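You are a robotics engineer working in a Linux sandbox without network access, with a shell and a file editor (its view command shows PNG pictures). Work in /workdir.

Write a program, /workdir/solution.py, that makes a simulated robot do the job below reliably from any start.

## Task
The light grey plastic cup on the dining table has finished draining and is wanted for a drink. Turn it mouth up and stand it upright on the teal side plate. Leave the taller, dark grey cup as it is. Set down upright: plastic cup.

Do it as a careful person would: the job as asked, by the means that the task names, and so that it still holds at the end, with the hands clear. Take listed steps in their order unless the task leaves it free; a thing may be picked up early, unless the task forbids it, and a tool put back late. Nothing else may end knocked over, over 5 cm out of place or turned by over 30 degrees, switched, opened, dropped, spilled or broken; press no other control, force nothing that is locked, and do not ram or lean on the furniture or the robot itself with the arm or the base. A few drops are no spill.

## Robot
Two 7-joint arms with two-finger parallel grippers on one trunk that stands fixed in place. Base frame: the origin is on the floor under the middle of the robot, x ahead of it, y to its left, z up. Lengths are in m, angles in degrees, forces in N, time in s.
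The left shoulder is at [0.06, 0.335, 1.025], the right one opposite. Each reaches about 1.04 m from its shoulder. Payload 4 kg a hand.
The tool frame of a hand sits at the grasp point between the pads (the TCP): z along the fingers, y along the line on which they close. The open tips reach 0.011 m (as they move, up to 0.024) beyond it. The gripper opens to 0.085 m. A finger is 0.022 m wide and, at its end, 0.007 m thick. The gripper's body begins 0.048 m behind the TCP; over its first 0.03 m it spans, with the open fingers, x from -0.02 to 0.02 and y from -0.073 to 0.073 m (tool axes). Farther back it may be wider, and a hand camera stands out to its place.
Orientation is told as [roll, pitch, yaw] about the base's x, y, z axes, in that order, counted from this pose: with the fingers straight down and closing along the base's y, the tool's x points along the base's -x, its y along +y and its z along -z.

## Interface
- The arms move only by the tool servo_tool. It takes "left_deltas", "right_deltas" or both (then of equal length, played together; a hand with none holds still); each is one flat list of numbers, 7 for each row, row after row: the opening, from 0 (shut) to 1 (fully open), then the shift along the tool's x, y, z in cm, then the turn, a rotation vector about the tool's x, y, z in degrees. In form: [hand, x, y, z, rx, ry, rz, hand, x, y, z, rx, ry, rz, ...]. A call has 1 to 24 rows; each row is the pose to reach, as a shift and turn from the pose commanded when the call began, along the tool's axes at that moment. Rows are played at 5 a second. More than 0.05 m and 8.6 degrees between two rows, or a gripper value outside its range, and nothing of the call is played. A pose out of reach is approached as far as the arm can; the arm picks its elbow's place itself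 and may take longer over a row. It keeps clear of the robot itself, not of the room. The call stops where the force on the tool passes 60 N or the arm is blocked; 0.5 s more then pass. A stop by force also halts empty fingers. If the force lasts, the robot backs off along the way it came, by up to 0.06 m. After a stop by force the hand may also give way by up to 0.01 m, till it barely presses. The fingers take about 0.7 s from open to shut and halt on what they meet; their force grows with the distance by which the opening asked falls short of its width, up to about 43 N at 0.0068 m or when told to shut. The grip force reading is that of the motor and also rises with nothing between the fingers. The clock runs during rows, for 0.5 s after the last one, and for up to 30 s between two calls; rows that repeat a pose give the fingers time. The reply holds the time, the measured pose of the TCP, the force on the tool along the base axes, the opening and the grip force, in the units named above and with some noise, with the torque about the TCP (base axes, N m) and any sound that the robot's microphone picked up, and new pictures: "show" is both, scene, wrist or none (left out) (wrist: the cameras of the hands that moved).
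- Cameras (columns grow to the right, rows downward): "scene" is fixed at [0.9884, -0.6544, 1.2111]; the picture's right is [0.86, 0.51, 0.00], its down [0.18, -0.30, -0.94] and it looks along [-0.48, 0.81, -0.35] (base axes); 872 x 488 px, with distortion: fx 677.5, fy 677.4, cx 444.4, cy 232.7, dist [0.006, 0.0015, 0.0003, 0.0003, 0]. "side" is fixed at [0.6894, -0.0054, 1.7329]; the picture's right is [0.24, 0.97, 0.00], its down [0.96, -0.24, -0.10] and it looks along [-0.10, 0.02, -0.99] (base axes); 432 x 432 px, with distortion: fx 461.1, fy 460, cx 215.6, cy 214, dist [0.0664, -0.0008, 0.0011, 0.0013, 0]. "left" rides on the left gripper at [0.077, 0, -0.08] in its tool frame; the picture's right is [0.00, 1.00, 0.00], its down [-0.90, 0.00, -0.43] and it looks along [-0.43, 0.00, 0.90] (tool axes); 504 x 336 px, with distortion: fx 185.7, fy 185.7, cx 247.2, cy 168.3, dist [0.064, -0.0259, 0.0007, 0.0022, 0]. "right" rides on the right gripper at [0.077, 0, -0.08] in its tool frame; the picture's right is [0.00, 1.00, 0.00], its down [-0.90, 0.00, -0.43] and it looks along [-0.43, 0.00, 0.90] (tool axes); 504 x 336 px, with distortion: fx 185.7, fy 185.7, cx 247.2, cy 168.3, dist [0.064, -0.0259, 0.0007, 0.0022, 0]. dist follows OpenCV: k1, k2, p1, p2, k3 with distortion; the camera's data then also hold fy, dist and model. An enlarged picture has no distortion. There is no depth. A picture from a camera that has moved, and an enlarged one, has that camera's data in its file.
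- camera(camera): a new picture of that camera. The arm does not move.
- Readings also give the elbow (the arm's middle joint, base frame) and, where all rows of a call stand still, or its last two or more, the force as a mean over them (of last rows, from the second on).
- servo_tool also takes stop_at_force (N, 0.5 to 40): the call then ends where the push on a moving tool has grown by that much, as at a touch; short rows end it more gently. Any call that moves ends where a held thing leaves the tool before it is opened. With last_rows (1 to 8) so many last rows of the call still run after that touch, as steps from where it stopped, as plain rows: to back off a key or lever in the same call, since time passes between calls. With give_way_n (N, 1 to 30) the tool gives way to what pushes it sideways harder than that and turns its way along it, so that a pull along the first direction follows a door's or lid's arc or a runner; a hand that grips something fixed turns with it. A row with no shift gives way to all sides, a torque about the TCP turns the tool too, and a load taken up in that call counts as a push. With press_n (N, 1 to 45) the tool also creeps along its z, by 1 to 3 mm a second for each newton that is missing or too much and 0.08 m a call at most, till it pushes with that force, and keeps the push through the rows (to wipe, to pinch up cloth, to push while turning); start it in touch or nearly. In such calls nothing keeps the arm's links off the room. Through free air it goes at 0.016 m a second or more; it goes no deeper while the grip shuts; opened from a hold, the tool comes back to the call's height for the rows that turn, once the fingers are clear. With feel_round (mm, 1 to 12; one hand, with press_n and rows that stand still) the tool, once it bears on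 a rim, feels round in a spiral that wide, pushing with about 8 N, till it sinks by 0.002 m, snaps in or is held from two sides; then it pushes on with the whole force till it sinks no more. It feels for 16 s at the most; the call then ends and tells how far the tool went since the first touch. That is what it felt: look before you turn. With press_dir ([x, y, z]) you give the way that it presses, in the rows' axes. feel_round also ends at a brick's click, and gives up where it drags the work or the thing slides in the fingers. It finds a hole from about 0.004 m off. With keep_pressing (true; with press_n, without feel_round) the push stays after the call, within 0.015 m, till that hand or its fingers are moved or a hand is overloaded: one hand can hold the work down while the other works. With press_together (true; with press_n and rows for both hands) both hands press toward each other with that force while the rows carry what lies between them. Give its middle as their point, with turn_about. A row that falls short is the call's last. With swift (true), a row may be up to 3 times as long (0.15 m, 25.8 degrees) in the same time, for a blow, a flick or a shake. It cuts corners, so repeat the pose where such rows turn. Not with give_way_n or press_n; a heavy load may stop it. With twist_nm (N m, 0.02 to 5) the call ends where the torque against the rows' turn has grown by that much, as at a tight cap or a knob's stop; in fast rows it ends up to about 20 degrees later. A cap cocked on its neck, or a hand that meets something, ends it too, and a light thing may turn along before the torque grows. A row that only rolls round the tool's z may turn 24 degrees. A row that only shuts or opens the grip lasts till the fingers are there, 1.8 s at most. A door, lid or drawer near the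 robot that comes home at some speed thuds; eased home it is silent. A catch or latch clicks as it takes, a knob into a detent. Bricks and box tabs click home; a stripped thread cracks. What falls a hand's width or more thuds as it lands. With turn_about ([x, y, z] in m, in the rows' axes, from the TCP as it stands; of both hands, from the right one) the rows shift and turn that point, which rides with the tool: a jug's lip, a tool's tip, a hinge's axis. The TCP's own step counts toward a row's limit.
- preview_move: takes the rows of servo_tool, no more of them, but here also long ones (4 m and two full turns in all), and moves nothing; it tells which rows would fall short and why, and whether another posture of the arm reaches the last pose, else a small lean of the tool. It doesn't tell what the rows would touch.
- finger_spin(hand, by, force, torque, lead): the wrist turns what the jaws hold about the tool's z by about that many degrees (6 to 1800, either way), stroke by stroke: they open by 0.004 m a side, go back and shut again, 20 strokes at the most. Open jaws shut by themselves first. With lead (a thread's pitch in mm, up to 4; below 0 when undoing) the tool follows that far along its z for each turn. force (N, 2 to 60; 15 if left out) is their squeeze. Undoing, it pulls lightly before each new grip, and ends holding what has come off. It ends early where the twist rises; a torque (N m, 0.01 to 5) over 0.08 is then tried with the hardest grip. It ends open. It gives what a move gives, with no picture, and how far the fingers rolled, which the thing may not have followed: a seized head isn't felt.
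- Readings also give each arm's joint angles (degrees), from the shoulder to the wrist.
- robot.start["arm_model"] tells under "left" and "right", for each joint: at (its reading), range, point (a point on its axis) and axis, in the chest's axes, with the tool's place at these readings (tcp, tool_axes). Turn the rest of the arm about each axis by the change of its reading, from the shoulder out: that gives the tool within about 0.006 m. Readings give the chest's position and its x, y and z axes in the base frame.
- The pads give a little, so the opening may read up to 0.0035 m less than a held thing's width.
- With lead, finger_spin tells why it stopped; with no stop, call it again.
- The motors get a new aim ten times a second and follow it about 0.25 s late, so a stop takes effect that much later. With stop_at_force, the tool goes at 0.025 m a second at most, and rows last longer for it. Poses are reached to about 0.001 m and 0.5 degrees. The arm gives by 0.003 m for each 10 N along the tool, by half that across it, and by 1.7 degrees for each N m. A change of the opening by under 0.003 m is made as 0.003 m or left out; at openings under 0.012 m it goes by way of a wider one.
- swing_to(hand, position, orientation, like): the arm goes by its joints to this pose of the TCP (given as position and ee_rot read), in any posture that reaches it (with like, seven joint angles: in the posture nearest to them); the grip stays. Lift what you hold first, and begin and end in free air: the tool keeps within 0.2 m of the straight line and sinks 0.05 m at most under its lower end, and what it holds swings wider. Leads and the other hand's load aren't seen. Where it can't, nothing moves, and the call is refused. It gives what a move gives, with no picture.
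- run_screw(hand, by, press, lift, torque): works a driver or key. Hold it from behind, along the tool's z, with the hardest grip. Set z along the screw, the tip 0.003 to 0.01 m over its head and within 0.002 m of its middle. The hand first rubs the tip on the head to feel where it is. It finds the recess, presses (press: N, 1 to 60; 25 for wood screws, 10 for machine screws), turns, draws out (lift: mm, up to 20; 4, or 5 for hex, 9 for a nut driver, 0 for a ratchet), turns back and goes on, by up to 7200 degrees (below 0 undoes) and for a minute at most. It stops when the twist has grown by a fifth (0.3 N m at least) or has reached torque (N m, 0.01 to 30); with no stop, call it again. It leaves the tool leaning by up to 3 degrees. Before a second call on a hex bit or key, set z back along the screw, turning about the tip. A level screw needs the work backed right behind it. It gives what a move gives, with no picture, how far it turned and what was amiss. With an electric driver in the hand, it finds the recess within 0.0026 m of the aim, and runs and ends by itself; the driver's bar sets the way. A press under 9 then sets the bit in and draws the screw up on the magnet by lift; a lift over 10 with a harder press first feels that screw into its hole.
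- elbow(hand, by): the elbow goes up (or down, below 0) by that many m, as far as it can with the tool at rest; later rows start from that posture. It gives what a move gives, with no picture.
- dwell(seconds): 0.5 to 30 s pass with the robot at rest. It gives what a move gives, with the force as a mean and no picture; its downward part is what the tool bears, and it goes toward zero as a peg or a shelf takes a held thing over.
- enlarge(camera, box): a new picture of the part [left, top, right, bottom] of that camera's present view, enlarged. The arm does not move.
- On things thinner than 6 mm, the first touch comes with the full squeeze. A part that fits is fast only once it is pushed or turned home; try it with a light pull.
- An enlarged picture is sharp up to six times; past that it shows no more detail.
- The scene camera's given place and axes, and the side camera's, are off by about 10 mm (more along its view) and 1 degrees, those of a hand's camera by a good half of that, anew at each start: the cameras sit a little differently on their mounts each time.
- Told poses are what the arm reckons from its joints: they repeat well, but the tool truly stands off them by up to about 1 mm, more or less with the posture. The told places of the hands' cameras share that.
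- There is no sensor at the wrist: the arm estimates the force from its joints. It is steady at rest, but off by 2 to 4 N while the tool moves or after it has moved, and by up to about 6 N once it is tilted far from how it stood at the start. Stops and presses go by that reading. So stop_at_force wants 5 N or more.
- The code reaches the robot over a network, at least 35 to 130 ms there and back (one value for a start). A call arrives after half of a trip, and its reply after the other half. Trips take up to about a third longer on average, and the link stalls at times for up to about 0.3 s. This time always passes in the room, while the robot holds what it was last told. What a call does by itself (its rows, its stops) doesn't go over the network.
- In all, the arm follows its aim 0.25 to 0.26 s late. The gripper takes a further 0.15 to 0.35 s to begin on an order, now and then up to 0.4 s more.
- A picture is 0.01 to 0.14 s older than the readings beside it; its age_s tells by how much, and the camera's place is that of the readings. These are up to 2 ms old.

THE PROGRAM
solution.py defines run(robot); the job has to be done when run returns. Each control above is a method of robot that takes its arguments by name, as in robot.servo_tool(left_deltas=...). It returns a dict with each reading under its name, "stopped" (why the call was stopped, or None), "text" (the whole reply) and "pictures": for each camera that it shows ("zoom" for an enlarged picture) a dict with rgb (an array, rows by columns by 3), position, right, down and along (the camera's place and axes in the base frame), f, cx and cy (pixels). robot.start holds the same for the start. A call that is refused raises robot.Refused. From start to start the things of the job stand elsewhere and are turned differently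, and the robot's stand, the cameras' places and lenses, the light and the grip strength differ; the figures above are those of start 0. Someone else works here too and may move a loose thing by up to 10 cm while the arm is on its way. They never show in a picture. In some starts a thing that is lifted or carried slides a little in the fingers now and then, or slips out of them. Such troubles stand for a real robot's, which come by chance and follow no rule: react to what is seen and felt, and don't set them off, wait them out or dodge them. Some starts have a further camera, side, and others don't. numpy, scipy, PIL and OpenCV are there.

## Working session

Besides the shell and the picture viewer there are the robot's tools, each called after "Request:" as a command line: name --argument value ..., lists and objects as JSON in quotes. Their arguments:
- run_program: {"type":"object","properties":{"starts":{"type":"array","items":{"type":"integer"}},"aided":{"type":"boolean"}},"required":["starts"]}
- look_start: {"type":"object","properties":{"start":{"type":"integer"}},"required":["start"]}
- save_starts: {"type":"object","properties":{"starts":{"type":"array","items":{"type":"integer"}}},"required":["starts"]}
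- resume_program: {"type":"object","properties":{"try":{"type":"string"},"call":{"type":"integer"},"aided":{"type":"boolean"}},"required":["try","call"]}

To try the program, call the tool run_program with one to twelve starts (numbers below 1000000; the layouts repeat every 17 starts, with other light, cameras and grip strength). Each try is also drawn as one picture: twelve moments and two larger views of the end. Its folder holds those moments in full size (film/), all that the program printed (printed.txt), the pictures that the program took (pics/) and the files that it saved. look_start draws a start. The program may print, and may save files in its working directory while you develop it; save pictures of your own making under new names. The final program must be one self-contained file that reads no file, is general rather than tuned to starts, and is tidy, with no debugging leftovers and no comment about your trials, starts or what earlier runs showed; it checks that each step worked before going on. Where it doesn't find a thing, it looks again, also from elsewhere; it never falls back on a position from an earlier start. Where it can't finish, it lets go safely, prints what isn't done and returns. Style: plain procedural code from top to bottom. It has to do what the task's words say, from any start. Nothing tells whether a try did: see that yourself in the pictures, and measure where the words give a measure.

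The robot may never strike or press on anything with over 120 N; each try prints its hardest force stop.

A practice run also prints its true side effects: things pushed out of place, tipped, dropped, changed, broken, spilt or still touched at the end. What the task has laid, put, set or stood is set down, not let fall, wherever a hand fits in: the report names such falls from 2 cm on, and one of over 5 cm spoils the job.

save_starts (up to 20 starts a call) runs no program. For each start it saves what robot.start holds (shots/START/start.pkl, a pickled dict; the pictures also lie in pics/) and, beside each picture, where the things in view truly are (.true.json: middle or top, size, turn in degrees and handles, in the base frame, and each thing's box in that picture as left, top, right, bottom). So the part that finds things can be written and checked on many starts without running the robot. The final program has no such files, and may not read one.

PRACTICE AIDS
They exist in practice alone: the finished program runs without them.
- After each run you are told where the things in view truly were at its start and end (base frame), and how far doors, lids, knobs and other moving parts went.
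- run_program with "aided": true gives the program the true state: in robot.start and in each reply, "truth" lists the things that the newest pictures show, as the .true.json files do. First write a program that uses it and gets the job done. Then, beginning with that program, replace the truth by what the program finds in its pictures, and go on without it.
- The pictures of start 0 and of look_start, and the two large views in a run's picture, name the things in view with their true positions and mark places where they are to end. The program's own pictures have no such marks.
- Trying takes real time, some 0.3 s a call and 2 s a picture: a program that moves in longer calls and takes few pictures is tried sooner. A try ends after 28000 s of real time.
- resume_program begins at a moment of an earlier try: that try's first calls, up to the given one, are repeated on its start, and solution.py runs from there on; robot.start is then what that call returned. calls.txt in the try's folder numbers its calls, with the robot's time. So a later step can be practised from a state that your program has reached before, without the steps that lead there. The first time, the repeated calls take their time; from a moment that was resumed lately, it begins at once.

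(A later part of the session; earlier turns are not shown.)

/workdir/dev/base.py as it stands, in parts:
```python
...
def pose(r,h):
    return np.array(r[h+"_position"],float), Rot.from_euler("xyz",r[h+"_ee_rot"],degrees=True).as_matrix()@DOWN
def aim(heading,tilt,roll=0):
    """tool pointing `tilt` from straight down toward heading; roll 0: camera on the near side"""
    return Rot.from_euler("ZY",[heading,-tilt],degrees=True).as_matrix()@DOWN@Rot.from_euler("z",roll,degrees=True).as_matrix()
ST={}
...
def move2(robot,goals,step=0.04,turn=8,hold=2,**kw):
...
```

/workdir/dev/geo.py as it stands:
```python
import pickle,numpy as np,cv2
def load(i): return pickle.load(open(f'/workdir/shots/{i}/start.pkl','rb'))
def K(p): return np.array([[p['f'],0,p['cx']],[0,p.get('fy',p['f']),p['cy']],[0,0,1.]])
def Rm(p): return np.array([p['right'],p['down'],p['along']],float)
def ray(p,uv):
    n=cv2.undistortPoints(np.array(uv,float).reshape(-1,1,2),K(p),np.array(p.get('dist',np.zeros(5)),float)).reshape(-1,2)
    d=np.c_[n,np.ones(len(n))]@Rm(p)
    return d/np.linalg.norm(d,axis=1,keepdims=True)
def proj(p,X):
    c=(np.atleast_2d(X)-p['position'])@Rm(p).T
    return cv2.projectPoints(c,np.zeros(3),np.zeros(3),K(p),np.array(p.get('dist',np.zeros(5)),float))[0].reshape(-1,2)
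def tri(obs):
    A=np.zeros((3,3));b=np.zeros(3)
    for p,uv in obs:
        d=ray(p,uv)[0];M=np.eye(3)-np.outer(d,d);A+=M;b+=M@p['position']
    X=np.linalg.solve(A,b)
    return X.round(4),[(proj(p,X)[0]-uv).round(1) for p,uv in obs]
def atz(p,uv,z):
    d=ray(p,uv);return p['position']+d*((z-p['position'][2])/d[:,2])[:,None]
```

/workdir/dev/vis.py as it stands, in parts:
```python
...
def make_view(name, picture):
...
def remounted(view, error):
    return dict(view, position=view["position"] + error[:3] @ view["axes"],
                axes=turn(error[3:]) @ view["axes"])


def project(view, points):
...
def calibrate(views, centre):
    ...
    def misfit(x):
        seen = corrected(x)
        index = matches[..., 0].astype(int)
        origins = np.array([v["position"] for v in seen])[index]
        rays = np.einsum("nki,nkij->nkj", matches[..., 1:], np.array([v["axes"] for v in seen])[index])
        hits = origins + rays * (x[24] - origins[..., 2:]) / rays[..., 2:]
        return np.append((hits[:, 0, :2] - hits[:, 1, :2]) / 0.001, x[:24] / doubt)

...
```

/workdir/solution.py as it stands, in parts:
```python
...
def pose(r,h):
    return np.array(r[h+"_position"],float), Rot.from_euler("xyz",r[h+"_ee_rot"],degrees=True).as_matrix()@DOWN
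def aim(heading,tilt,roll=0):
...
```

View /workdir/dev/t.png

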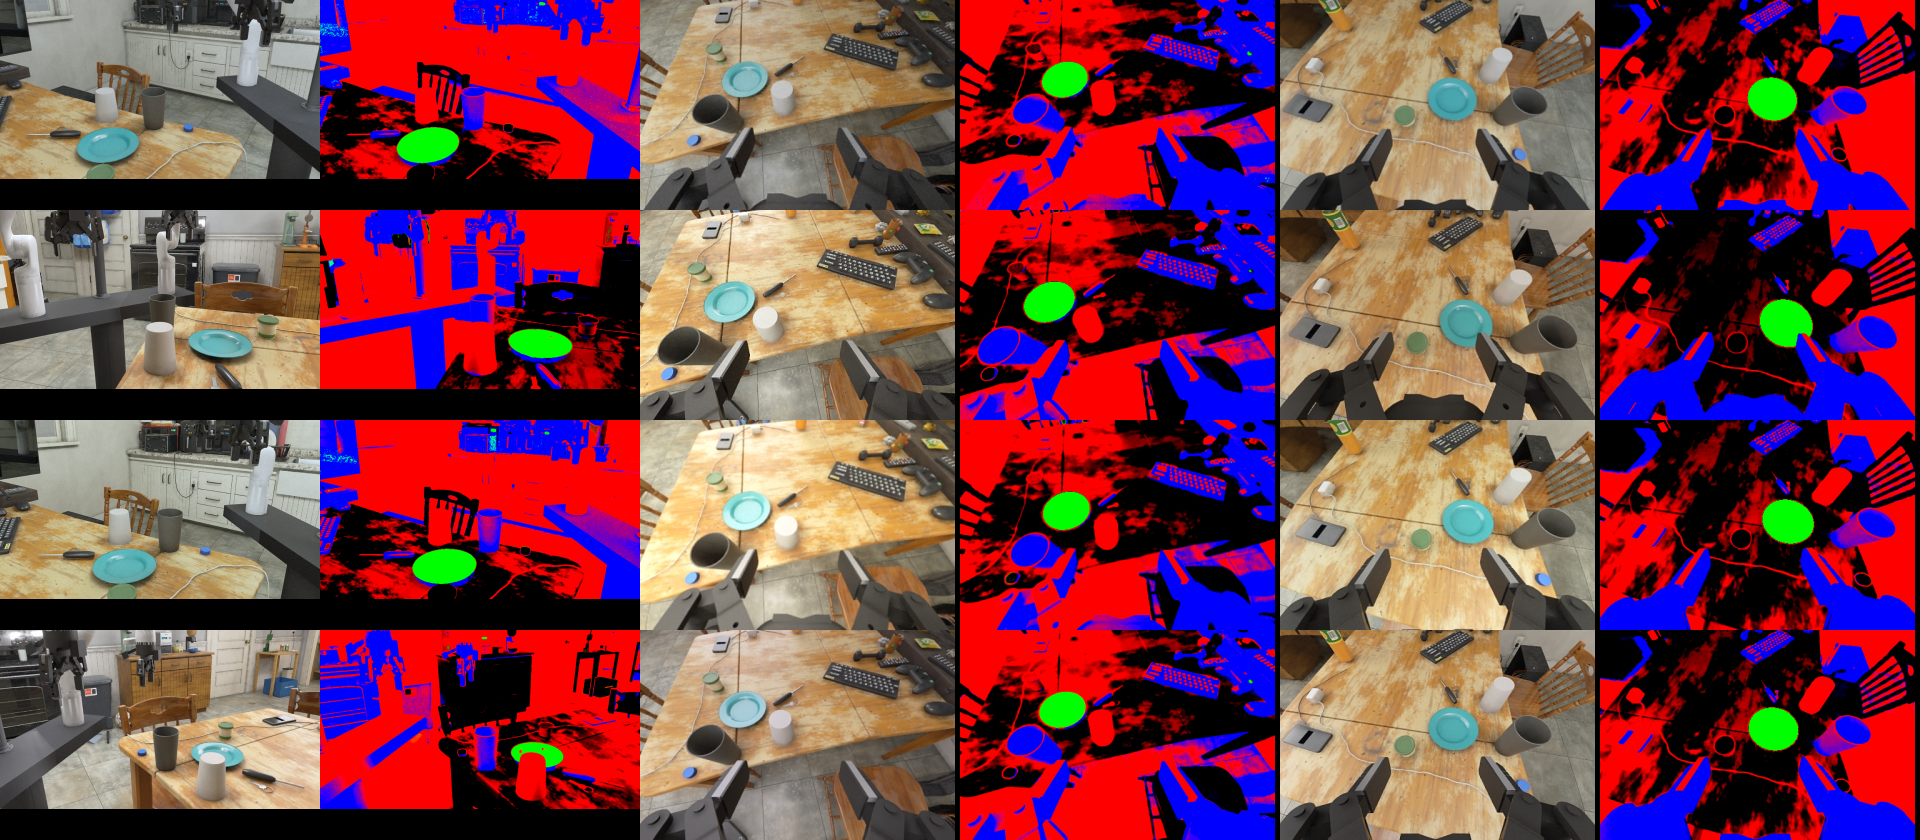

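```bash
cd /workdir; cat dev/base.py > solution.py; cat >> solution.py <<'E'
def run(robot):
    ST.update(robot.start)
    out=[robot.start]
    for roll in (90,180):
        r=move2(robot,{"right":((0.65,-0.2,1.0),aim(30,40,roll),1.0),"left":((0.55,0.3,1.2),aim(0,30,-roll),1.0)},show="none")
    r=move2(robot,{"right":((0.70,0.0,0.96),aim(80,80,180),1.0)},show="none")
    out.append((r,robot.camera(camera="scene")["pictures"]["scene"],robot.enlarge(camera="scene",box=[60,0,560,280])["pictures"]["zoom"]))
    r=move2(robot,{"right":((0.70,0.0,0.98),aim(80,80,90),1.0)},show="none")
    out.append((r,robot.camera(camera="scene")["pictures"]["scene"],robot.enlarge(camera="scene",box=[60,0,560,280])["pictures"]["zoom"]))
    pickle.dump(out,open("views.pkl","wb"))
E
cd dev; python3 -c "
from geo import *
P=load(0)['pictures']
print('left chair near post',tri([(P['scene'],(404,197)),(P['left'],(362,25))]))
print('left chair far post',tri([(P['scene'],(619,183)),(P['left'],(463,196))]))
print('left chair top',tri([(P['scene'],(510,183)),(P['left'],(432,95))]))
P=load(2)['pictures']
cv2.imwrite('t.png',np.hstack([P['scene']['rgb'],np.pad(P['right']['rgb'],((0,152),(0,0),(0,0)))])[...,::-1])
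"
```

```text
left chair near post (array([0.2784, 0.366 , 0.8253]), [array([-4.3,  0.6]), array([2.5, 5.1])])
left chair far post (array([0.5992, 0.6897, 0.8137]), [array([-3.1,  3.7]), array([4.1, 3.7])])
left chair top (array([0.3962, 0.5473, 0.8118]), [array([-12.7,   7.1]), array([10.2, 12.8])])
```

Request:
run_program --starts '[1]'

```text
start 1: the program ran to its end; ended at 13 s after 8 calls; force stops 0; side effects: none; picture: runs/008_start1/film.png
truly, at the start (base frame, m): 
truly, at the end (base frame, m):
```

View /workdir/dev/t.png

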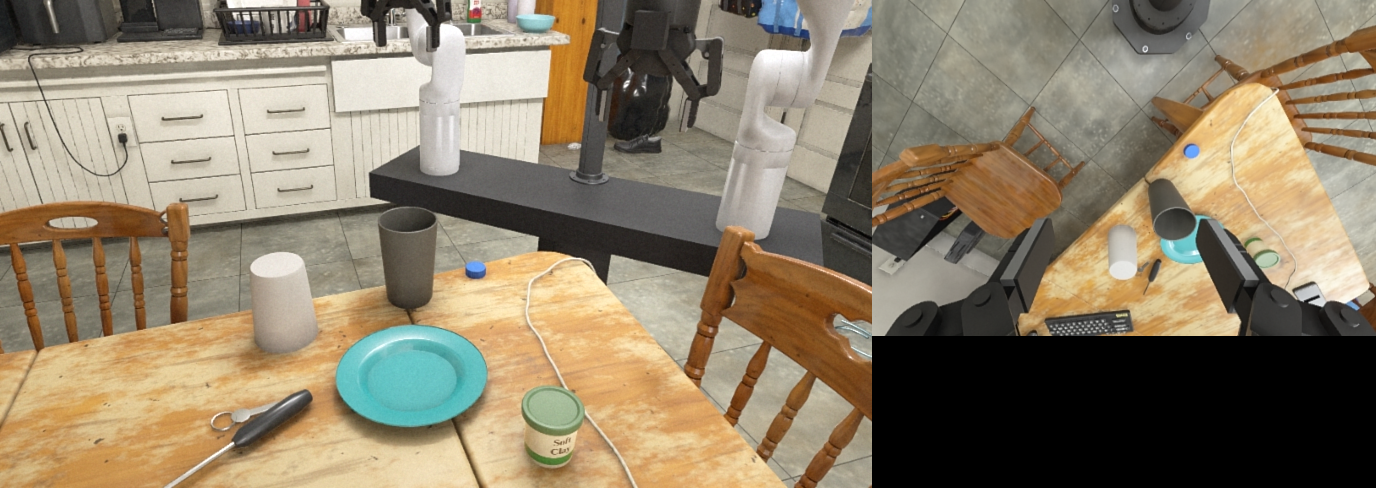

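```bash
cd /workdir/dev; cat > t3.py <<'E'
from vis import *
from base import pose
import pickle
V=pickle.load(open('/workdir/runs/008_start1/views.pkl','rb'))
E,z=pickle.load(open('cal17.pkl','rb'))[1]
ims=[]
for k,(r,p,zm) in enumerate(V[1:]):
    t,R=pose(r,'right')
    v=remounted(make_view('scene',zm),E['scene'])
    a,b=np.meshgrid(np.arange(-.35,.04,.0005),np.arange(-.12,.12,.0005))
    ax=0 if k==0 else 1
    X=t+a[...,None]*R[:,2]-b[...,None]*R[:,ax]
    uv=project(v,X).astype(np.float32)
    im=cv2.remap(zm['rgb'],uv[...,0],uv[...,1],cv2.INTER_LINEAR)
    im=(255*(im/255)**.6).astype(np.uint8)
    for i in range(20,780,40): cv2.line(im,(i,0),(i,480),(255,0,0) if i==700 else (0,200,0),1)
    for i in range(0,480,40): cv2.line(im,(0,i),(780,i),(255,0,0) if i==240 else (0,200,0),1)
    ims.append(im)
cv2.imwrite('t.png',np.hstack(ims)[...,::-1])
E
python3 t3.py
```

```text
(no output)
```

View /workdir/dev/t.png

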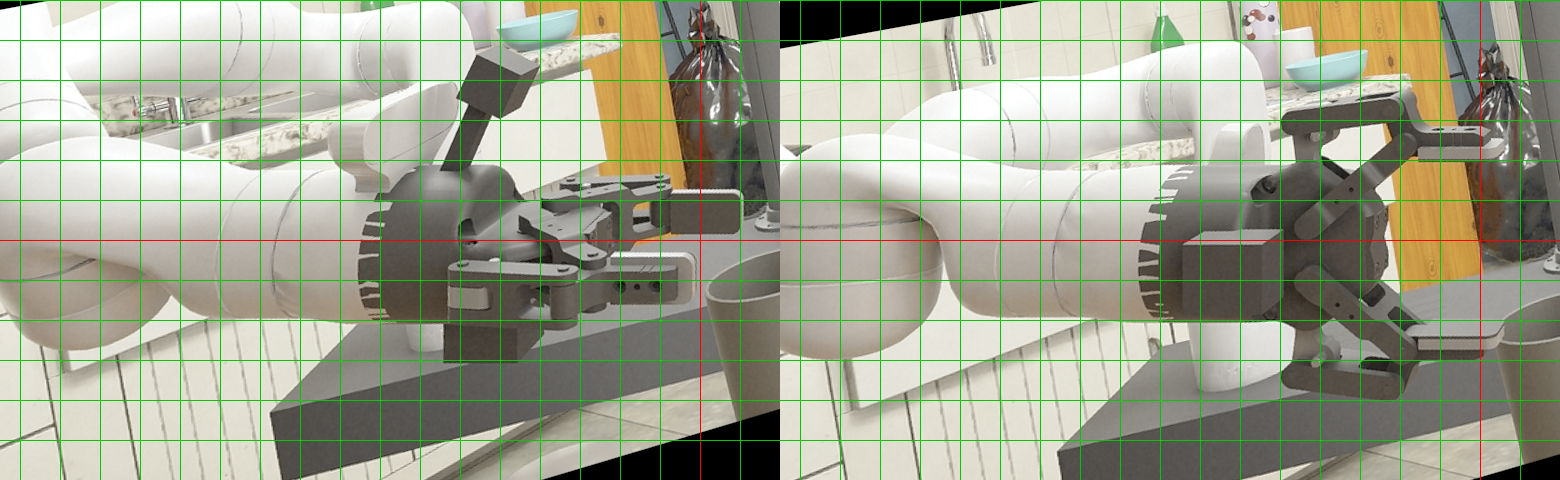

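```bash
cd /workdir; cat > dev/main.py <<'E'
"""Turn the light grey cup mouth up and stand it on the teal plate.

One hand takes the cup by its closed end and offers it to the other, which takes it
round the waist and sets it down. The cup is only ever touched on the outside.

Poses are 4x4 matrices in the base frame. A cup's or plate's pose has its origin in the
middle of its underside and its z toward its mouth. `world` holds all that is known.
"""
import itertools

import cv2
import numpy as np
from scipy.ndimage import map_coordinates
from scipy.optimize import least_squares
from scipy.spatial.transform import Rotation

UP = np.array([0.0, 0.0, 1.0])
FINGERS_DOWN = np.diag([-1.0, 1.0, -1.0])
SIDE = {"left": 1, "right": -1}
OTHER = {"left": "right", "right": "left"}
CAMERAS = ("left", "right", "scene")

# Shapes: radius at the bottom, radius at the mouth, height.
CUP = (0.033, 0.042, 0.1075)
DARK_CUP = (0.033, 0.0415, 0.127)
PLATE = (0.055, 0.09, 0.018)
PLATE_FLOOR = 0.005

# Grips: height on the cup, angle from the cup's axis to the fingers, TCP short of that axis.
END_GRIP = (0.022, 50, 0.0)
WAIST_GRIP = (0.055, 108, 0.007)
FULL_OPENING = 0.085
SQUEEZE = 0.004
STAND_OFF = 0.085

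# The hand and wrist as balls in the tool frame: x, y, z, radius.
HAND_BALLS = np.array(
    [(0, s * y, z, r) for s in (-1, 1)
     for y, z, r in ((0.047, 0.002, 0.012), (0.05, -0.02, 0.013), (0.056, -0.047, 0.02), (0.054, -0.08, 0.02))]
    + [(0, 0, -0.07, 0.023), (0, 0, -0.115, 0.042), (0, 0, -0.16, 0.042), (0, 0, -0.21, 0.045),
       (0, 0, -0.26, 0.048), (0, 0, -0.31, 0.07), (-0.038, 0, -0.1, 0.023), (0.08, 0, -0.098, 0.026),
       (0.058, 0.025, -0.15, 0.026), (0.058, -0.025, -0.15, 0.026)])
CUP_BALLS = np.array(
    [(0, 0, 0.035, 0.036), (0, 0, 0.07, 0.039)]
    + [((r - 0.008) * np.cos(a), (r - 0.008) * np.sin(a), z, 0.01)
       for r, z in ((CUP[0], 0.008), (CUP[1], CUP[2] - 0.008)) for a in np.arange(8) * np.pi / 4])


class Setback(Exception):
    """A step did not work out."""


# ---------------------------------------------------------------- geometry

def unit(v):
    return v / (np.linalg.norm(v, axis=-1, keepdims=True) + 1e-12)


def dot(a, b):
    return np.sum(a * b, axis=-1, keepdims=True)


def angle(a, b):
    return np.degrees(np.arccos(np.clip(dot(a, b)[..., 0], -1, 1)))


def turn(rotvec):
    rotvec = np.asarray(rotvec, float)
    return Rotation.from_rotvec(rotvec.reshape(-1, 3)).as_matrix().reshape(*rotvec.shape, 3)


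def spin(axis, degrees):
    return turn(np.radians(degrees)[..., None] * np.eye(3)["xyz".index(axis)])


def swing(a, b):
    """The rotation vector that takes direction a to b the shortest way."""
    return unit(np.cross(a, b) + [1e-9, 0, 0]) * np.radians(angle(a, b))[..., None]


def frame(position=(0, 0, 0), axes=np.eye(3)):
    position = np.asarray(position, float)
    pose = np.zeros((*np.broadcast_shapes(position.shape[:-1], axes.shape[:-2]), 4, 4))
    pose[..., :3, :3], pose[..., :3, 3], pose[..., 3, 3] = axes, position, 1
    return pose


def place(pose):
    return pose[..., :3, 3]


def axis_of(pose):
    return pose[..., :3, 2]


def backed(pose, distance):
    return pose @ frame(-distance * UP)


def raised(pose, height):
    return frame(height * UP) @ pose


def pointing(heading, tilt, roll):
    """Tool axes leaning by tilt from straight down toward heading; at roll 0 the camera is on top."""
    return spin("z", heading) @ spin("y", -np.asarray(tilt)) @ FINGERS_DOWN @ spin("z", np.add(roll, 180))


def grid(*ranges):
    return np.stack(np.meshgrid(*ranges, indexing="ij"), -1).reshape(-1, len(ranges)).astype(float)


def ramp(x, zero, one):
    return np.clip((x - zero) / (one - zero), 0, 1)


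def apart(a, b):
    """How far two poses of a cup lie apart, at the end where it is more."""
    return max(np.linalg.norm(place(backed(a, -s)) - place(backed(b, -s))) for s in (0, CUP[2]))


# ---------------------------------------------------------------- pictures

def make_view(name, picture):
    """A picture's camera and, for each colour of interest, how well each pixel has it."""
    rgb = cv2.GaussianBlur(picture["rgb"].astype(np.float32), (0, 0), 0.7)
    red, green, blue = np.moveaxis(np.log(rgb + 8), -1, 0)
    warmth = red - blue
    woody = (warmth > 0.45) & (red > green) & (green > blue) & (green > 4.3)
    shade = green - np.median(green[woody] if woody.mean() > 0.01 else green)
    not_teal = ramp(red - green, -0.16, -0.08)
    return {
        "name": name,
        "position": np.array(picture["position"], float),
        "axes": Rotation.from_matrix([picture["right"], picture["down"], picture["along"]]).as_matrix(),
        "focal": np.array([picture["f"], picture.get("fy", picture["f"])]),
        "centre": np.array([picture["cx"], picture["cy"]]),
        "dist": picture.get("dist", np.zeros(5)),
        "lab": cv2.cvtColor(rgb / 255, cv2.COLOR_RGB2Lab) * np.float32([0.5, 1, 1]),
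        "grain": blue,
        "wood": ramp(warmth, 0.15, 0.3) * ramp(shade, -0.8, -0.6) * ramp(red - green, -0.02, 0.02),
        "light": ramp(warmth, 0.4, 0.22) * not_teal * ramp(shade, -0.5, -0.25),
        "dark": ramp(warmth, 0.6, 0.4) * not_teal * ramp(shade, -0.1, -0.35),
        "teal": ramp(green - red, 0.06, 0.14) * ramp(blue - red, 0.03, 0.1) * ramp(green - blue, -0.2, -0.1),
    }


def remounted(view, error):
    return dict(view, position=view["position"] + error[:3] @ view["axes"], axes=turn(error[3:]) @ view["axes"])


def take_views(robot, world):
    return [remounted(make_view(name, robot.camera(camera=name)["pictures"][name]), error)
            for name, error in zip(CAMERAS, world["mounts"])]


def project(view, points):
    local = (points - view["position"]) @ view["axes"].T
    x, y = (np.clip(local[..., k] / np.maximum(local[..., 2], 1e-3), -1.7, 1.7) for k in (0, 1))
    k1, k2, p1, p2 = view["dist"][:4]
    rr = x * x + y * y
    gain = 1 + k1 * rr + k2 * rr * rr
    bent = np.stack([x * gain + 2 * p1 * x * y + p2 * (rr + 2 * x * x),
                     y * gain + 2 * p2 * x * y + p1 * (rr + 2 * y * y)], -1)
    return bent * view["focal"] + view["centre"]


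def sample(image, pixels):
    """The image at these pixels; NaN outside of it."""
    return map_coordinates(image, [pixels[..., 1], pixels[..., 0]], order=1, cval=np.nan)


def match_grain(views, centre, reach):
    """Patches of table top found in two views: (view number, ray in the camera's axes) for both."""
    step, half, count = 0.002, 14, 360
    span = (np.arange(count) - count / 2) * step
    plane = (centre + grid(span, span, [0])).reshape(count, count, 3)
    grain, bare = [], []
    for view in views:
        flat, wood = (np.nan_to_num(sample(view[key], project(view, plane))) for key in ("grain", "wood"))
        grain.append(cv2.GaussianBlur(flat, (0, 0), 1.2) - cv2.GaussianBlur(flat, (0, 0), 6))
        bare.append(cv2.blur(wood, (33, 33)) > 0.92)
    wide = half + reach
    spots = range(wide, count - wide, 20)
    matches = []
    for (a, b), i, j in itertools.product(itertools.combinations(range(len(views)), 2), spots, spots):
        if not (bare[a][i, j] and bare[b][i, j]):
            continue
        fit = cv2.matchTemplate(grain[b][i - wide:i + wide + 1, j - wide:j + wide + 1],
                                grain[a][i - half:i + half + 1, j - half:j + half + 1], cv2.TM_CCOEFF_NORMED)
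        u, v = np.unravel_index(fit.argmax(), fit.shape)
        if fit[u, v] < 0.72 or min(u, v) == 0 or max(u, v) == 2 * reach:
            continue
        du, dv = ((lo - hi) / (2 * (lo + hi - 2 * top) - 1e-9)
                  for lo, top, hi in (fit[u - 1:u + 2, v], fit[u, v - 1:v + 2]))
        shifted = plane[i, j] + step * np.array([u + du - reach, v + dv - reach, 0])
        matches.append([(k, *(views[k]["axes"] @ (point - views[k]["position"])))
                        for k, point in ((a, plane[i, j]), (b, shifted))])
    return np.array(matches).reshape(-1, 2, 4)


def calibrate(views, centre):
    """How each camera is off on its mount, and the table's height, from the grain of the wood."""
    doubt = np.repeat([0.005, 0.008, 0.005, 0.008, 0.01, 0.015], 3)

    def corrected(x):
        return [remounted(view, x[:-1].reshape(-1, 6)[CAMERAS.index(view["name"])]) for view in views]

    def misfit(x):
        seen, index = corrected(x), matches[..., 0].astype(int)
        origins = np.array([view["position"] for view in seen])[index]
        rays = np.einsum("nki,nkij->nkj", matches[..., 1:], np.array([view["axes"] for view in seen])[index])
        hits = origins + rays * (x[-1] - origins[..., 2:]) / rays[..., 2:]
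        return np.append((hits[:, 0, :2] - hits[:, 1, :2]) / 0.001, x[:-1] / doubt)

    guess = np.append(0 * doubt, centre[2])
    for reach, loss in ((20, "soft_l1"), (8, "cauchy"), (3, "cauchy")):
        matches = match_grain(corrected(guess), np.append(centre[:2], guess[-1]), reach)
        fit = least_squares(misfit, guess, loss=loss, x_scale=0.01, ftol=1e-5)
        guess = fit.x
    note("calib", len(matches), np.median(np.abs(fit.fun)), guess[-1])
    if len(matches) < 150 or np.median(np.abs(fit.fun)) > 1.5:
        raise Setback("the cameras do not agree on the table top")
    return guess[:-1].reshape(-1, 6), guess[-1]


def outline(view, pose, shape, count):
    """Points once round the silhouette of a tapered round thing."""
    r0, r1, height = shape
    base, axis = place(pose), axis_of(pose)
    eye = view["position"] - base
    along = dot(eye, axis)
    near = unit(eye - along * axis)
    limb = np.arccos(np.clip((r0 + (r1 - r0) * along / height) / (dot(eye, near) + 1e-9), -1, 1))
    s = (np.arange(count) + 0.5) / count
    front, back = limb * (2 * s - 1), limb + 2 * (np.pi - limb) * s
    around = np.concatenate([np.where(along > 0, front, -back), limb + 0 * s,
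                             np.where(along > height, back, -front), -limb + 0 * s], -1)[..., None]
    level = np.concatenate([0 * s, s, 0 * s + 1, 1 - s])[:, None]
    radial = np.cos(around) * near[..., None, :] + np.sin(around) * np.cross(axis, near)[..., None, :]
    return base[..., None, :] + level * height * axis[..., None, :] + (r0 + (r1 - r0) * level) * radial


def tangents(rim):
    return np.roll(rim, -1, -2) - np.roll(rim, 1, -2)


def score(views, colour, poses, shape):
    """From 0 to 1: how well the colour fills the silhouette of each pose and ends at its edge."""
    total, weight = 0, 0.5
    for view in views:
        rim = project(view, outline(view, poses, shape, 5))
        share = np.linalg.norm(tangents(rim), axis=-1) + 1e-9
        share /= share.sum(-1, keepdims=True)
        middle = (rim * share[..., None]).sum(-2, keepdims=True)
        core, inner, outer = (sample(view[colour], middle + k * (rim - middle)) for k in (0.4, 0.8, 1.25))
        contrast = np.minimum(core, inner) * (1 - 0.8 * outer)
        total += np.nansum(contrast * share, -1)
        weight += np.sum(np.isfinite(contrast) * share, -1)
    return total / weight


def find_edges(view, colour, pose, shape, reach):
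    """Silhouette points, the picture's edges next to them, and the normals scaled by their accuracy."""
    points = outline(view, pose, shape, 20)
    rim = project(view, points)
    normal = unit(tangents(rim)[:, ::-1] * [1, -1])
    normal *= np.sign(dot(normal, rim - rim.mean(0)))
    scale = view["focal"][0] / np.maximum(dot(points - view["position"], view["axes"][2]), 0.02)
    line = rim[:, None] + (np.maximum(reach * scale, 2.5) * np.linspace(-1, 1, 41))[..., None] * normal[:, None]
    across = 1.2 * normal[:, None]
    jump = np.linalg.norm([sample(plane, line + across) - sample(plane, line - across)
                           for plane in np.moveaxis(view["lab"], -1, 0)], axis=0)
    inside, outside = (sample(view[colour], line + k * across) for k in (-2.5, 2.5))
    strength = np.nan_to_num(np.minimum(jump, 12 + 0.2 * jump) * inside * (1.3 - outside))
    best = strength.argmax(1)
    found = (strength.max(1) > 2) & (best > 0) & (best < 40) & (np.linalg.norm(tangents(rim), axis=1) > 0.8)
    return points[found], line[found, best[found]], (normal / np.maximum(0.0008 * scale, 0.5))[found]


def refine(views, colour, pose, shape, may_tilt):
    """The pose fitted to the edges in all views, and how many edge points of each view agree with it."""
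    def moved(x):
        return frame(place(pose) + x[:3], turn(x[3:] * may_tilt) @ pose[:3, :3])

    def gaps(x):
        change = moved(x) @ np.linalg.inv(pose)
        return [dot(project(view, points @ change[:3, :3].T + place(change)) - edge, normal)[:, 0]
                for view, (points, edge, normal) in zip(views, edges)]

    for reach in (0.014, 0.009, 0.005, 0.003):
        edges = [find_edges(view, colour, pose, shape, reach) for view in views]
        x = least_squares(lambda x: np.concatenate([*gaps(x), x / np.repeat([0.01, 0.1], 3)]),
                          np.zeros(6), loss="cauchy", x_scale=0.01, ftol=1e-4).x
        agreeing = [int(np.sum(np.abs(gap) < 1.5)) for gap in gaps(x)]
        pose = moved(x)
    return pose, agreeing


def locate(views, colour, poses, shape, may_tilt=False):
    """The best of the candidate poses, fitted; None unless two views bear it out."""
    middles = place(backed(poses, -shape[2] / 2))
    poses = poses[np.nansum([sample(view[colour], project(view, middles)) for view in views], 0) > 0.9]
    scores = score(views, colour, poses, shape)
    best, best_merit = None, 0
    for _ in range(4):
        if not len(poses) or scores.max() < 0.2:
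            break
        start = poses[scores.argmax()]
        pose, agreeing = refine(views, colour, start, shape, may_tilt)
        merit = score(views, colour, pose, shape) * sum(agreeing)
        note("   cand", colour, place(pose), axis_of(pose), scores.max(), score(views, colour, pose, shape), agreeing, level=2)
        if sorted(agreeing)[-2] >= 12 and merit > max(best_merit, 15):
            best, best_merit = pose, merit
        distinct = (np.linalg.norm(place(poses) - place(start), axis=1) > 0.03) | (angle(axis_of(poses), axis_of(start)) > 30)
        poses, scores = poses[distinct], scores[distinct]
    return best


def table_spots(world, step):
    return grid(np.arange(0.3, 1.25, step), np.arange(-0.6, 0.6, step), [world["table"]])


def find_crockery(views, world):
    """Bring the places of the plate and the dark cup up to date; tell whether the plate was seen."""
    spots = frame(table_spots(world, 0.012))
    seen = {}
    for name, colour, shape in (("plate", "teal", PLATE), ("dark", "dark", DARK_CUP)):
        pose = locate(views, colour, spots, shape)
        if pose is not None and abs(place(pose)[2] - world["table"]) < 0.006:
            seen[name] = pose
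    note("crockery", *[(k, place(v)) for k, v in seen.items()], level=2)
    world.update(seen)
    return "plate" in seen


def find_resting_cup(views, world):
    """The cup on the table or on the plate: mouth down, mouth up or on its side."""
    spots = table_spots(world, 0.014)
    on_plate = np.linalg.norm((spots - place(world["plate"]))[:, :2], axis=1) < PLATE[1]
    spots[on_plate, 2] += 2 * PLATE_FLOOR
    lying = spin("z", np.arange(0, 360, 20))[:, None] @ spin("y", 85)
    poses = [frame(spots), frame(spots + CUP[2] * UP, FINGERS_DOWN),
             backed(frame(spots + np.mean(CUP[:2]) * UP, lying), CUP[2] / 2).reshape(-1, 4, 4)]
    pose = locate(views, "light", np.concatenate(poses), CUP, True)
    if pose is not None:
        note("cup", place(pose), axis_of(pose))
    return pose


def find_cup_near(views, pose):
    """The cup close to where it is expected."""
    shifts, tilts = np.arange(-0.016, 0.017, 0.008), np.arange(-24, 25, 12)
    x = grid(shifts, shifts, shifts, tilts, tilts)
    nudges = frame(x[:, :3], spin("x", x[:, 3]) @ spin("y", x[:, 4]))
    found = locate(views, "light", backed(backed(pose, -CUP[2] / 2) @ nudges, CUP[2] / 2), CUP, True)
    if found is not None:
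        d = np.linalg.inv(pose) @ found
        note("near", place(d) * 1000, np.degrees(axis_of(d)[:2]))
    return found


# ---------------------------------------------------------------- room and reach

def tool(world, hand):
    reading = world["reading"]
    lean = Rotation.from_euler("xyz", reading[hand + "_ee_rot"], degrees=True).as_matrix()
    return frame(reading[hand + "_position"], lean @ FINGERS_DOWN)


def balls(poses, model):
    centres = model[:, :3] @ np.swapaxes(poses[..., :3, :3], -1, -2) + place(poses)[..., None, :]
    return np.concatenate([centres, np.broadcast_to(model[:, 3:], (*centres.shape[:-1], 1))], -1)


def gap_between(a, b):
    a, b = a[..., :, None, :], b[..., None, :, :]
    return (np.linalg.norm(a[..., :3] - b[..., :3], axis=-1) - a[..., 3] - b[..., 3]).min((-1, -2))


def room(world, body):
    """The free space between these balls and the table with the things that stand on it."""
    height, radius = body[..., 2] - world["table"], body[..., 3]
    free = height - radius
    for name, (_, width, top) in (("plate", PLATE), ("dark", DARK_CUP)):
        if name in world:
            across = np.linalg.norm(body[..., :2] - place(world[name])[:2], axis=-1) - width
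            distance = np.hypot(np.maximum(across, 0), np.maximum(height - top, 0)) - radius
            free = np.minimum(free, distance - (0.012 if name == "dark" else 0))
    return free.min(-1)


def strain(hand, poses):
    """How hard these tool poses are for the arm with its elbow up: 0 is easy, 1 is at a limit."""
    upper, fore, wrist_length = 0.421, 0.314, 0.31
    stretch = place(backed(poses, wrist_length)) - [0.06, 0.335 * SIDE[hand], 1.025]
    length = np.linalg.norm(stretch, axis=-1, keepdims=True)
    out, lean = stretch / length, np.array([0, 0.4 * SIDE[hand], 1])
    up = unit(lean - dot(lean, out) * out)
    cos = np.clip((fore ** 2 + length ** 2 - upper ** 2) / (2 * fore * length), -1, 1)
    sin = np.sqrt(1 - cos ** 2)
    forearm, top = cos * out - sin * up, sin * out + cos * up
    top = (turn(swing(forearm, axis_of(poses))) @ top[..., None])[..., 0]
    return np.max([ramp(length[..., 0], 0.62, 0.725), ramp(length[..., 0], 0.42, 0.28),
                   ramp(angle(forearm, axis_of(poses)), 65, 115), ramp(angle(top, poses[..., :3, 0]), 70, 175)], 0)


def segment(start, goal, laps=0, step=0.025, degrees=6.5):
    """Poses along the straight way; laps adds whole turns about the tool's z."""
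    lean = swing(axis_of(start), axis_of(goal))
    rest = (turn(lean) @ start[:3, :3]).T @ goal[:3, :3]
    roll = np.degrees(np.arctan2(rest[1, 0], rest[0, 0])) + 360 * laps
    shift = place(goal) - place(start)
    count = int(max(np.linalg.norm(shift) / step, np.hypot(np.degrees(np.linalg.norm(lean)), roll) / degrees)) + 1
    s = np.arange(1, count + 1) / count
    return frame(place(start) + s[:, None] * shift, turn(s[:, None] * lean) @ start[:3, :3] @ spin("z", s * roll))


def route(world, hand, start, goal, load=None, obstacles=None):
    """The lowest way that is clear and in reach, for the hand and the cup that it may carry (load)."""
    model = HAND_BALLS if load is None else np.concatenate([HAND_BALLS, balls(load, CUP_BALLS)])
    for rise in np.arange(0, 0.31, 0.03):
        level = min(place(start)[2], place(goal)[2]) + rise
        first, last = (raised(pose, max(level - place(pose)[2], 0)) for pose in (start, goal))
        crossing = min((segment(first, last, laps) for laps in (0, -1, 1)),
                       key=lambda way: (strain(hand, way).max() > 0.97) * 100 + len(way))
        way = np.concatenate([segment(start, first), crossing, segment(last, goal)])
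        body = balls(np.concatenate([start[None], way]), model)
        free = room(world, body)
        if obstacles is not None:
            free = np.minimum(free, gap_between(body, obstacles))
        needed = np.minimum(0.025, np.minimum(
            free[0] + 0.3 * np.linalg.norm(body[:, :, :3] - body[0, :, :3], axis=-1).min(-1),
            free[-1] + 0.3 * np.linalg.norm(body[:, :, :3] - body[-1, :, :3], axis=-1).min(-1)))
        if np.all(free >= needed - 0.003):
            return way
    return None


# ---------------------------------------------------------------- moving

def rows(start, way, opening):
    steps = np.linalg.inv(start) @ way
    turns = Rotation.from_matrix(steps[:, :3, :3]).as_rotvec(degrees=True)
    return np.column_stack([np.full(len(way), opening), 100 * place(steps), turns]).ravel().tolist()


def in_reach(robot, world, hand, way):
    way = way[np.unique(np.linspace(0, len(way) - 1, 24).round().astype(int))]
    try:
        reply = robot.preview_move(**{hand + "_deltas": rows(tool(world, hand), way, world["opening"][hand])})
    except robot.Refused as e:
        note("refused", e)
        return False
    if "fall short" in reply["text"]:
        note("preview", reply["text"])
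    return "fall short" not in reply["text"]


def servo(robot, world, hand, deltas, **options):
    reply = robot.servo_tool(**{hand + "_deltas": deltas}, show="none", **options)
    world["reading"].update(reply)
    return reply["stopped"]


def follow(robot, world, hand, way):
    for part in np.array_split(way, -(-len(way) // 22)):
        stopped = servo(robot, world, hand, rows(tool(world, hand), part, world["opening"][hand]))
        now = tool(world, hand)
        if stopped or np.linalg.norm(place(now) - place(part[-1])) > 0.006 or np.abs(now - part[-1]).max() > 0.05:
            note(world["reading"]["text"])
            raise Setback(f"the {hand} hand did not arrive ({stopped or 'out of reach'})")


def glide(robot, world, hand, goal):
    """Slowly along the straight way."""
    follow(robot, world, hand, segment(tool(world, hand), goal, step=0.012, degrees=4))


def way_to(robot, world, hand, goal, then=()):
    """A way to the goal that the arm can follow, and go on from to the poses in `then`; or None."""
    obstacles = balls(tool(world, OTHER[hand]), HAND_BALLS)
    carrying = world["holder"] == hand
    if not carrying and world["cup"] is not None:
        obstacles = np.concatenate([obstacles, balls(world["cup"], CUP_BALLS)])
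    way = route(world, hand, tool(world, hand), goal, world["load"] if carrying else None, obstacles)
    if way is not None and in_reach(robot, world, hand, np.array([*way, *then])):
        return way
    return None


def set_fingers(robot, world, hand, width):
    world["opening"][hand] = float(np.clip(width / FULL_OPENING, 0, 1))
    servo(robot, world, hand, [world["opening"][hand], 0, 0, 0, 0, 0, 0] * 5)


def lookout(hand, target, heading=35, tilt=40, roll=0, distance=0.36):
    """A tool pose whose camera has the target in the clear part of its picture."""
    axes = pointing(-SIDE[hand] * heading, tilt, SIDE[hand] * roll)
    return frame(target - axes @ [0.077 - 0.26 * distance, 0, 0.97 * distance - 0.08], axes)


def go_and_watch(robot, world, hand, target, **stance):
    for distance in (0.36, 0.42, 0.48):
        way = way_to(robot, world, hand, lookout(hand, target, distance=distance, **stance))
        if way is not None:
            return follow(robot, world, hand, way)
    note("no lookout", hand)


# ---------------------------------------------------------------- the job

def grip_poses(grip, azimuths):
    """Tool poses in the cup's frame, with the camera toward the end that is uppermost in that grip."""
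    height, lean, short = grip
    axes = spin("z", azimuths) @ spin("y", -lean) @ spin("z", 180 if lean < 90 else 0)
    return backed(frame(height * UP, axes), short)


def nearest_grip(cup, grip, pose):
    """The tool pose for this grip that comes from the same side as the given pose."""
    x, y, _ = -axis_of(np.linalg.inv(cup) @ pose)
    return cup @ grip_poses(grip, np.degrees(np.arctan2(y, x)))


def survey(robot, world):
    """Find the plate roughly, look at the table from several sides and calibrate the cameras."""
    views = take_views(robot, world)
    spots = grid(np.arange(0.3, 1.15, 0.02), np.arange(-0.6, 0.6, 0.02), np.arange(0.55, 1.0, 0.015))
    spots = spots[np.nansum([sample(view["teal"], project(view, spots)) for view in views], 0) > 0.9]
    if not len(spots):
        raise Setback("the plate is not in sight")
    centre = spots[score(views, "teal", frame(spots), PLATE).argmax()]
    world["table"] = centre[2] + DARK_CUP[2]
    for aside, heading, tilt, roll in ((0.17, 5, 5, 170), (0.17, 15, 25, 85), (0.1, 35, 45, 0)):
        for hand in SIDE:
            target = centre + [0, aside * SIDE[hand], 0]
            go_and_watch(robot, world, hand, target, heading=heading, tilt=tilt, roll=roll)
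        views += take_views(robot, world)[:2]
    world["mounts"], world["table"] = calibrate(views, centre)


def look_round(robot, world):
    views = take_views(robot, world)
    if not find_crockery(views, world):
        raise Setback("the plate is not in sight")
    world["cup"] = find_resting_cup(views, world)
    if world["cup"] is None:
        raise Setback("the cup is not in sight")


def close_on_cup(robot, world, hand, grip):
    width = 2 * (CUP[0] + (CUP[1] - CUP[0]) * (grip[0] + 0.012) / CUP[2])
    set_fingers(robot, world, hand, width - SQUEEZE)
    r = world["reading"]
    note("grip", hand, width, r[hand + "_gripper_width"], r[hand + "_finger_force"], r[hand + "_ft_force"])
    if r[hand + "_finger_force"] < 8:
        raise Setback("the fingers closed on nothing")
    world["holder"], world["load"] = hand, np.linalg.inv(tool(world, hand)) @ world["cup"]


def check_load(robot, world):
    """See how the cup sits in the hand now."""
    views = take_views(robot, world)
    pose = tool(world, world["holder"])
    world["cup"] = find_cup_near(views, pose @ world["load"])
    r = world["reading"]
    note("load", r["clock"], r[world["holder"] + "_gripper_width"], r[world["holder"] + "_finger_force"])
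    if world["cup"] is None:
        raise Setback("the cup is not in the hand")
    world["load"] = np.linalg.inv(pose) @ world["cup"]
    return views


def pick_up(robot, world):
    cup, grip = world["cup"], END_GRIP
    options = []
    for hand in SIDE:
        poses = cup @ grip_poses(grip, np.arange(0, 360, 10))
        both = np.stack([poses, backed(poses, STAND_OFF)])
        free = room(world, balls(both, HAND_BALLS)).min(0)
        cost = strain(hand, both).max(0) + ramp(free, 0.05, 0) - SIDE[hand] * place(both[1])[:, 1]
        options += [(c, hand, pose) for c, f, pose in zip(cost, free, poses) if f > 0.003]
    for _, hand, pose in sorted(options, key=lambda option: option[0])[:12]:
        way = way_to(robot, world, hand, backed(pose, STAND_OFF), [pose])
        if way is not None:
            break
    else:
        raise Setback("no hand can get at the cup")
    note("pick", hand, place(pose), axis_of(pose))
    follow(robot, world, hand, way)
    for stand_off in (0.055, 0.0):
        look_round(robot, world)
        if apart(world["cup"], cup) > 0.01:
            raise Setback("the cup has moved")
        glide(robot, world, hand, backed(nearest_grip(world["cup"], grip, pose), stand_off))
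    world["cup"] = find_cup_near(take_views(robot, world), world["cup"])
    close_on_cup(robot, world, hand, grip)
    glide(robot, world, hand, raised(tool(world, hand), 0.04))
    check_load(robot, world)


def meetings(world, giver):
    """Tool poses for passing the cup over, low above the plate: the giver's and the taker's, best first."""
    taker = OTHER[giver]
    x = grid(np.arange(0, 91, 15), np.arange(30, 91, 15), np.arange(-135, 136, 15), (0.09, 0.12, 0.15, 0.2), (-0.04, 0.04))
    axes = pointing(-SIDE[giver] * x[:, 0], x[:, 1], x[:, 2])
    gives = frame(place(world["plate"]) + x[:, [4, 4, 3]] * [1, 0, 1], axes)
    gives[:, :3, 3] -= axes @ place(backed(world["load"], -CUP[2] / 2))
    gives = gives[(strain(giver, gives) < 0.8) & (room(world, balls(gives, HAND_BALLS)) > 0.02)]
    x, y, _ = -axis_of(np.linalg.inv(world["load"]))
    takes = world["load"] @ grip_poses(WAIST_GRIP, np.degrees(np.arctan2(y, x)) + np.array([-125, -110, -95, 95, 110, 125]))
    takes = takes[gap_between(balls(takes, HAND_BALLS), HAND_BALLS) > 0.004]
    gives, takes = np.repeat(gives, len(takes), 0), (gives[:, None] @ takes).reshape(-1, 4, 4)
    poses = np.stack([gives, backed(gives, STAND_OFF), takes, backed(takes, STAND_OFF)])
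    free = room(world, balls(poses, HAND_BALLS)).min(0)
    effort = np.stack([strain(giver, poses[:2]).max(0), strain(taker, poses[2:]).max(0)])
    crossed = ramp(SIDE[giver] * (place(backed(gives, 0.3)) - place(backed(takes, 0.3)))[:, 1], 0.4, 0.15)
    cost = np.sum(effort ** 2, 0) + crossed + ramp(free, 0.04, 0.01) + 5 * place(gives @ world["load"] @ frame(0.05 * UP))[:, 2]
    order = [k for k in np.argsort(cost) if free[k] > 0.015 and effort[:, k].max() < 0.95]
    note("meet", len(order), [(round(cost[k], 2), effort[:, k].round(2), free[k].round(3)) for k in order[:2]])
    return [(gives[k], takes[k]) for k in order]


def hand_over(robot, world):
    giver, taker = world["holder"], OTHER[world["holder"]]
    for give, take in meetings(world, giver)[:15]:
        way = way_to(robot, world, giver, give, [backed(give, STAND_OFF)])
        if way is not None and way_to(robot, world, taker, backed(take, STAND_OFF), [take]) is not None:
            break
    else:
        raise Setback("the hands cannot meet")
    note("give", place(give), axis_of(give), "take", place(take), axis_of(take), "cup", axis_of(give @ world["load"]))
    follow(robot, world, giver, way)
    check_load(robot, world)
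    way = way_to(robot, world, taker, backed(nearest_grip(world["cup"], WAIST_GRIP, take), STAND_OFF))
    follow(robot, world, taker, way)
    for stand_off in (0.055, 0.0):
        check_load(robot, world)
        glide(robot, world, taker, backed(nearest_grip(world["cup"], WAIST_GRIP, take), stand_off))
    check_load(robot, world)
    close_on_cup(robot, world, taker, WAIST_GRIP)
    set_fingers(robot, world, giver, FULL_OPENING)
    glide(robot, world, giver, backed(tool(world, giver), STAND_OFF))
    check_load(robot, world)


def set_down(robot, world):
    hand = world["holder"]
    go_and_watch(robot, world, OTHER[hand], place(world["plate"]) + [0, -0.05 * SIDE[hand], 0.05], heading=60, tilt=50)
    find_crockery(check_load(robot, world), world)
    poses = raised(world["plate"], PLATE_FLOOR) @ frame(axes=spin("z", np.arange(0, 360, 8))) @ np.linalg.inv(world["load"])
    both = np.stack([poses, backed(poses, STAND_OFF)])
    free = room(world, balls(both, HAND_BALLS)).min(0)
    cost = strain(hand, both).max(0) + ramp(room(world, balls(raised(both, 0.05), HAND_BALLS)).min(0), 0.06, 0) - SIDE[hand] * place(both[1])[:, 1]
    for k in [k for k in np.argsort(cost) if free[k] > 0][:10]:
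        way = way_to(robot, world, hand, raised(poses[k], 0.04), both[:, k])
        if way is not None:
            break
    else:
        raise Setback("the cup cannot be brought to the plate")
    note("place", place(poses[k]), axis_of(poses[k]), free[k])
    follow(robot, world, hand, way)
    for height in (0.02, 0.006):
        find_crockery(check_load(robot, world), world)
        cup = world["cup"]
        upright = frame(place(world["plate"]) + (PLATE_FLOOR + height) * UP, turn(swing(axis_of(cup), UP)) @ cup[:3, :3])
        glide(robot, world, hand, upright @ np.linalg.inv(world["load"]))
    start = tool(world, hand)
    stopped = servo(robot, world, hand, rows(start, segment(start, raised(start, -0.012), step=0.001), world["opening"][hand]), stop_at_force=6)
    note("touch", stopped, place(tool(world, hand) @ world["load"])[2] - world["table"], world["reading"][hand + "_ft_force"])
    check_load(robot, world)
    set_fingers(robot, world, hand, FULL_OPENING)
    world["holder"] = None
    glide(robot, world, hand, backed(tool(world, hand), STAND_OFF))
    go_and_watch(robot, world, hand, place(world["plate"]) + [0, 0.1 * SIDE[hand], 0])


def run(robot):
    world = {"reading": dict(robot.start), "mounts": np.zeros((len(CAMERAS), 6)), "cup": None,
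             "holder": None, "load": None, "opening": {hand: 1.0 for hand in SIDE}}
    try:
        survey(robot, world)
        look_round(robot, world)
        pick_up(robot, world)
        hand_over(robot, world)
        set_down(robot, world)
        look_round(robot, world)
        print("END", ((place(world["cup"]) - place(world["plate"])) * 1000).round(1), angle(axis_of(world["cup"]), UP).round(1))
    except Setback as e:
        print("SETBACK", world["reading"]["clock"], e)
        robot.dwell(seconds=2)
        take_views(robot, world)
E
cat > dev/hook.py <<'E'


# ---- development hook
import pickle as _pickle
_LOG = []
_CALLS = []
def _fmt(a):
    if isinstance(a, np.ndarray):
        return np.array2string(a, precision=3 if np.abs(a).max() < 2 else 1, suppress_small=True, separator=",").replace(" ", "")
    if isinstance(a, (float, np.floating)):
        return f"{a:.4g}"
    if isinstance(a, (tuple, list)):
        return "(" + " ".join(_fmt(x) for x in a) + ")"
    return str(a)
def note(*a, level=1):
    _LOG.append(("" if level == 1 else "    #") + f"[{len(_CALLS)}] " + " ".join(_fmt(x) for x in a))
class _Rec:
    def __init__(self, robot):
        self._r = robot; self.start = robot.start; self.Refused = robot.Refused
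    def __getattr__(self, name):
        def call(**kw):
            r = getattr(self._r, name)(**kw)
            _CALLS.append((name, kw, r))
            if r.get("stopped"): note("STOPPED", r.get("clock"), r["stopped"])
            for k in r:
                if "sound" in k or "heard" in k: note("SOUND", r.get("clock"), r[k])
            return r
        return call
_run = run
def run(robot):
    try:
        _run(_Rec(robot))
    finally:
        open("log.txt", "w").write("\n".join(_LOG) + "\n")
        _pickle.dump((robot.start, _CALLS), open("calls.pkl", "wb"))
E
cat dev/main.py dev/hook.py > solution.py; python3 -c "import solution"
```

```text
(no output)
```

Request:
run_program --starts '[0]'

```text
start 0: the program ran to its end; ended at 30 s after 37 calls; force stops 0; side effects: none; picture: runs/009_start0/film.png
truly, at the start (base frame, m): 
truly, at the end (base frame, m): plastic cup middle [0.851, -0.223, 0.814], turned 135.0 degrees; side plate middle [0.785, 0.049, 0.771], turned 135.0 degrees; tall plastic cup middle [0.628, -0.051, 0.824], turned 135.0 degrees; lid middle [0.805, 0.228, 0.816], turned 135.0 degrees; charging cable middle [0.72, 0.258, 0.74]; modelling clay tub middle [0.805, 0.228, 0.789], turned 135.0 degrees; door key middle [0.922, -0.085, 0.762], turned 145.0 degrees; screwdriver middle [0.954, -0.054, 0.771], turned -97.0 degrees; bottle cap middle [0.521, 0.006, 0.767], turned 135.0 degrees; keyboard zero key middle [1.171, -0.215, 0.777], slid to -0.0 (shut 0.0, open 0.002); keyboard delete key middle [1.172, -0.158, 0.777], slid to -0.0 (shut 0.0, open 0.002); keyboard nine key middle [1.174, -0.237, 0.777], slid to -0.0 (shut 0.0, open 0.002); keyboard eight key middle [1.177, -0.258, 0.777],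 slid to -0.0 (shut 0.0, open 0.002)
truly, parts that move: keyboard zero key slides from 0 (shut) to 2 (open) mm: -0 at the start, -0 to -0 on the way, -0 at the end; keyboard delete key slides from 0 (shut) to 2 (open) mm: -0 at the start, -0 to -0 on the way, -0 at the end; keyboard nine key slides from 0 (shut) to 2 (open) mm: -0 at the start, -0 to -0 on the way, -0 at the end; keyboard eight key slides from 0 (shut) to 2 (open) mm: -0 at the start, -0 to -0 on the way, -0 at the end
SETBACK 25.2 the cup has moved
```

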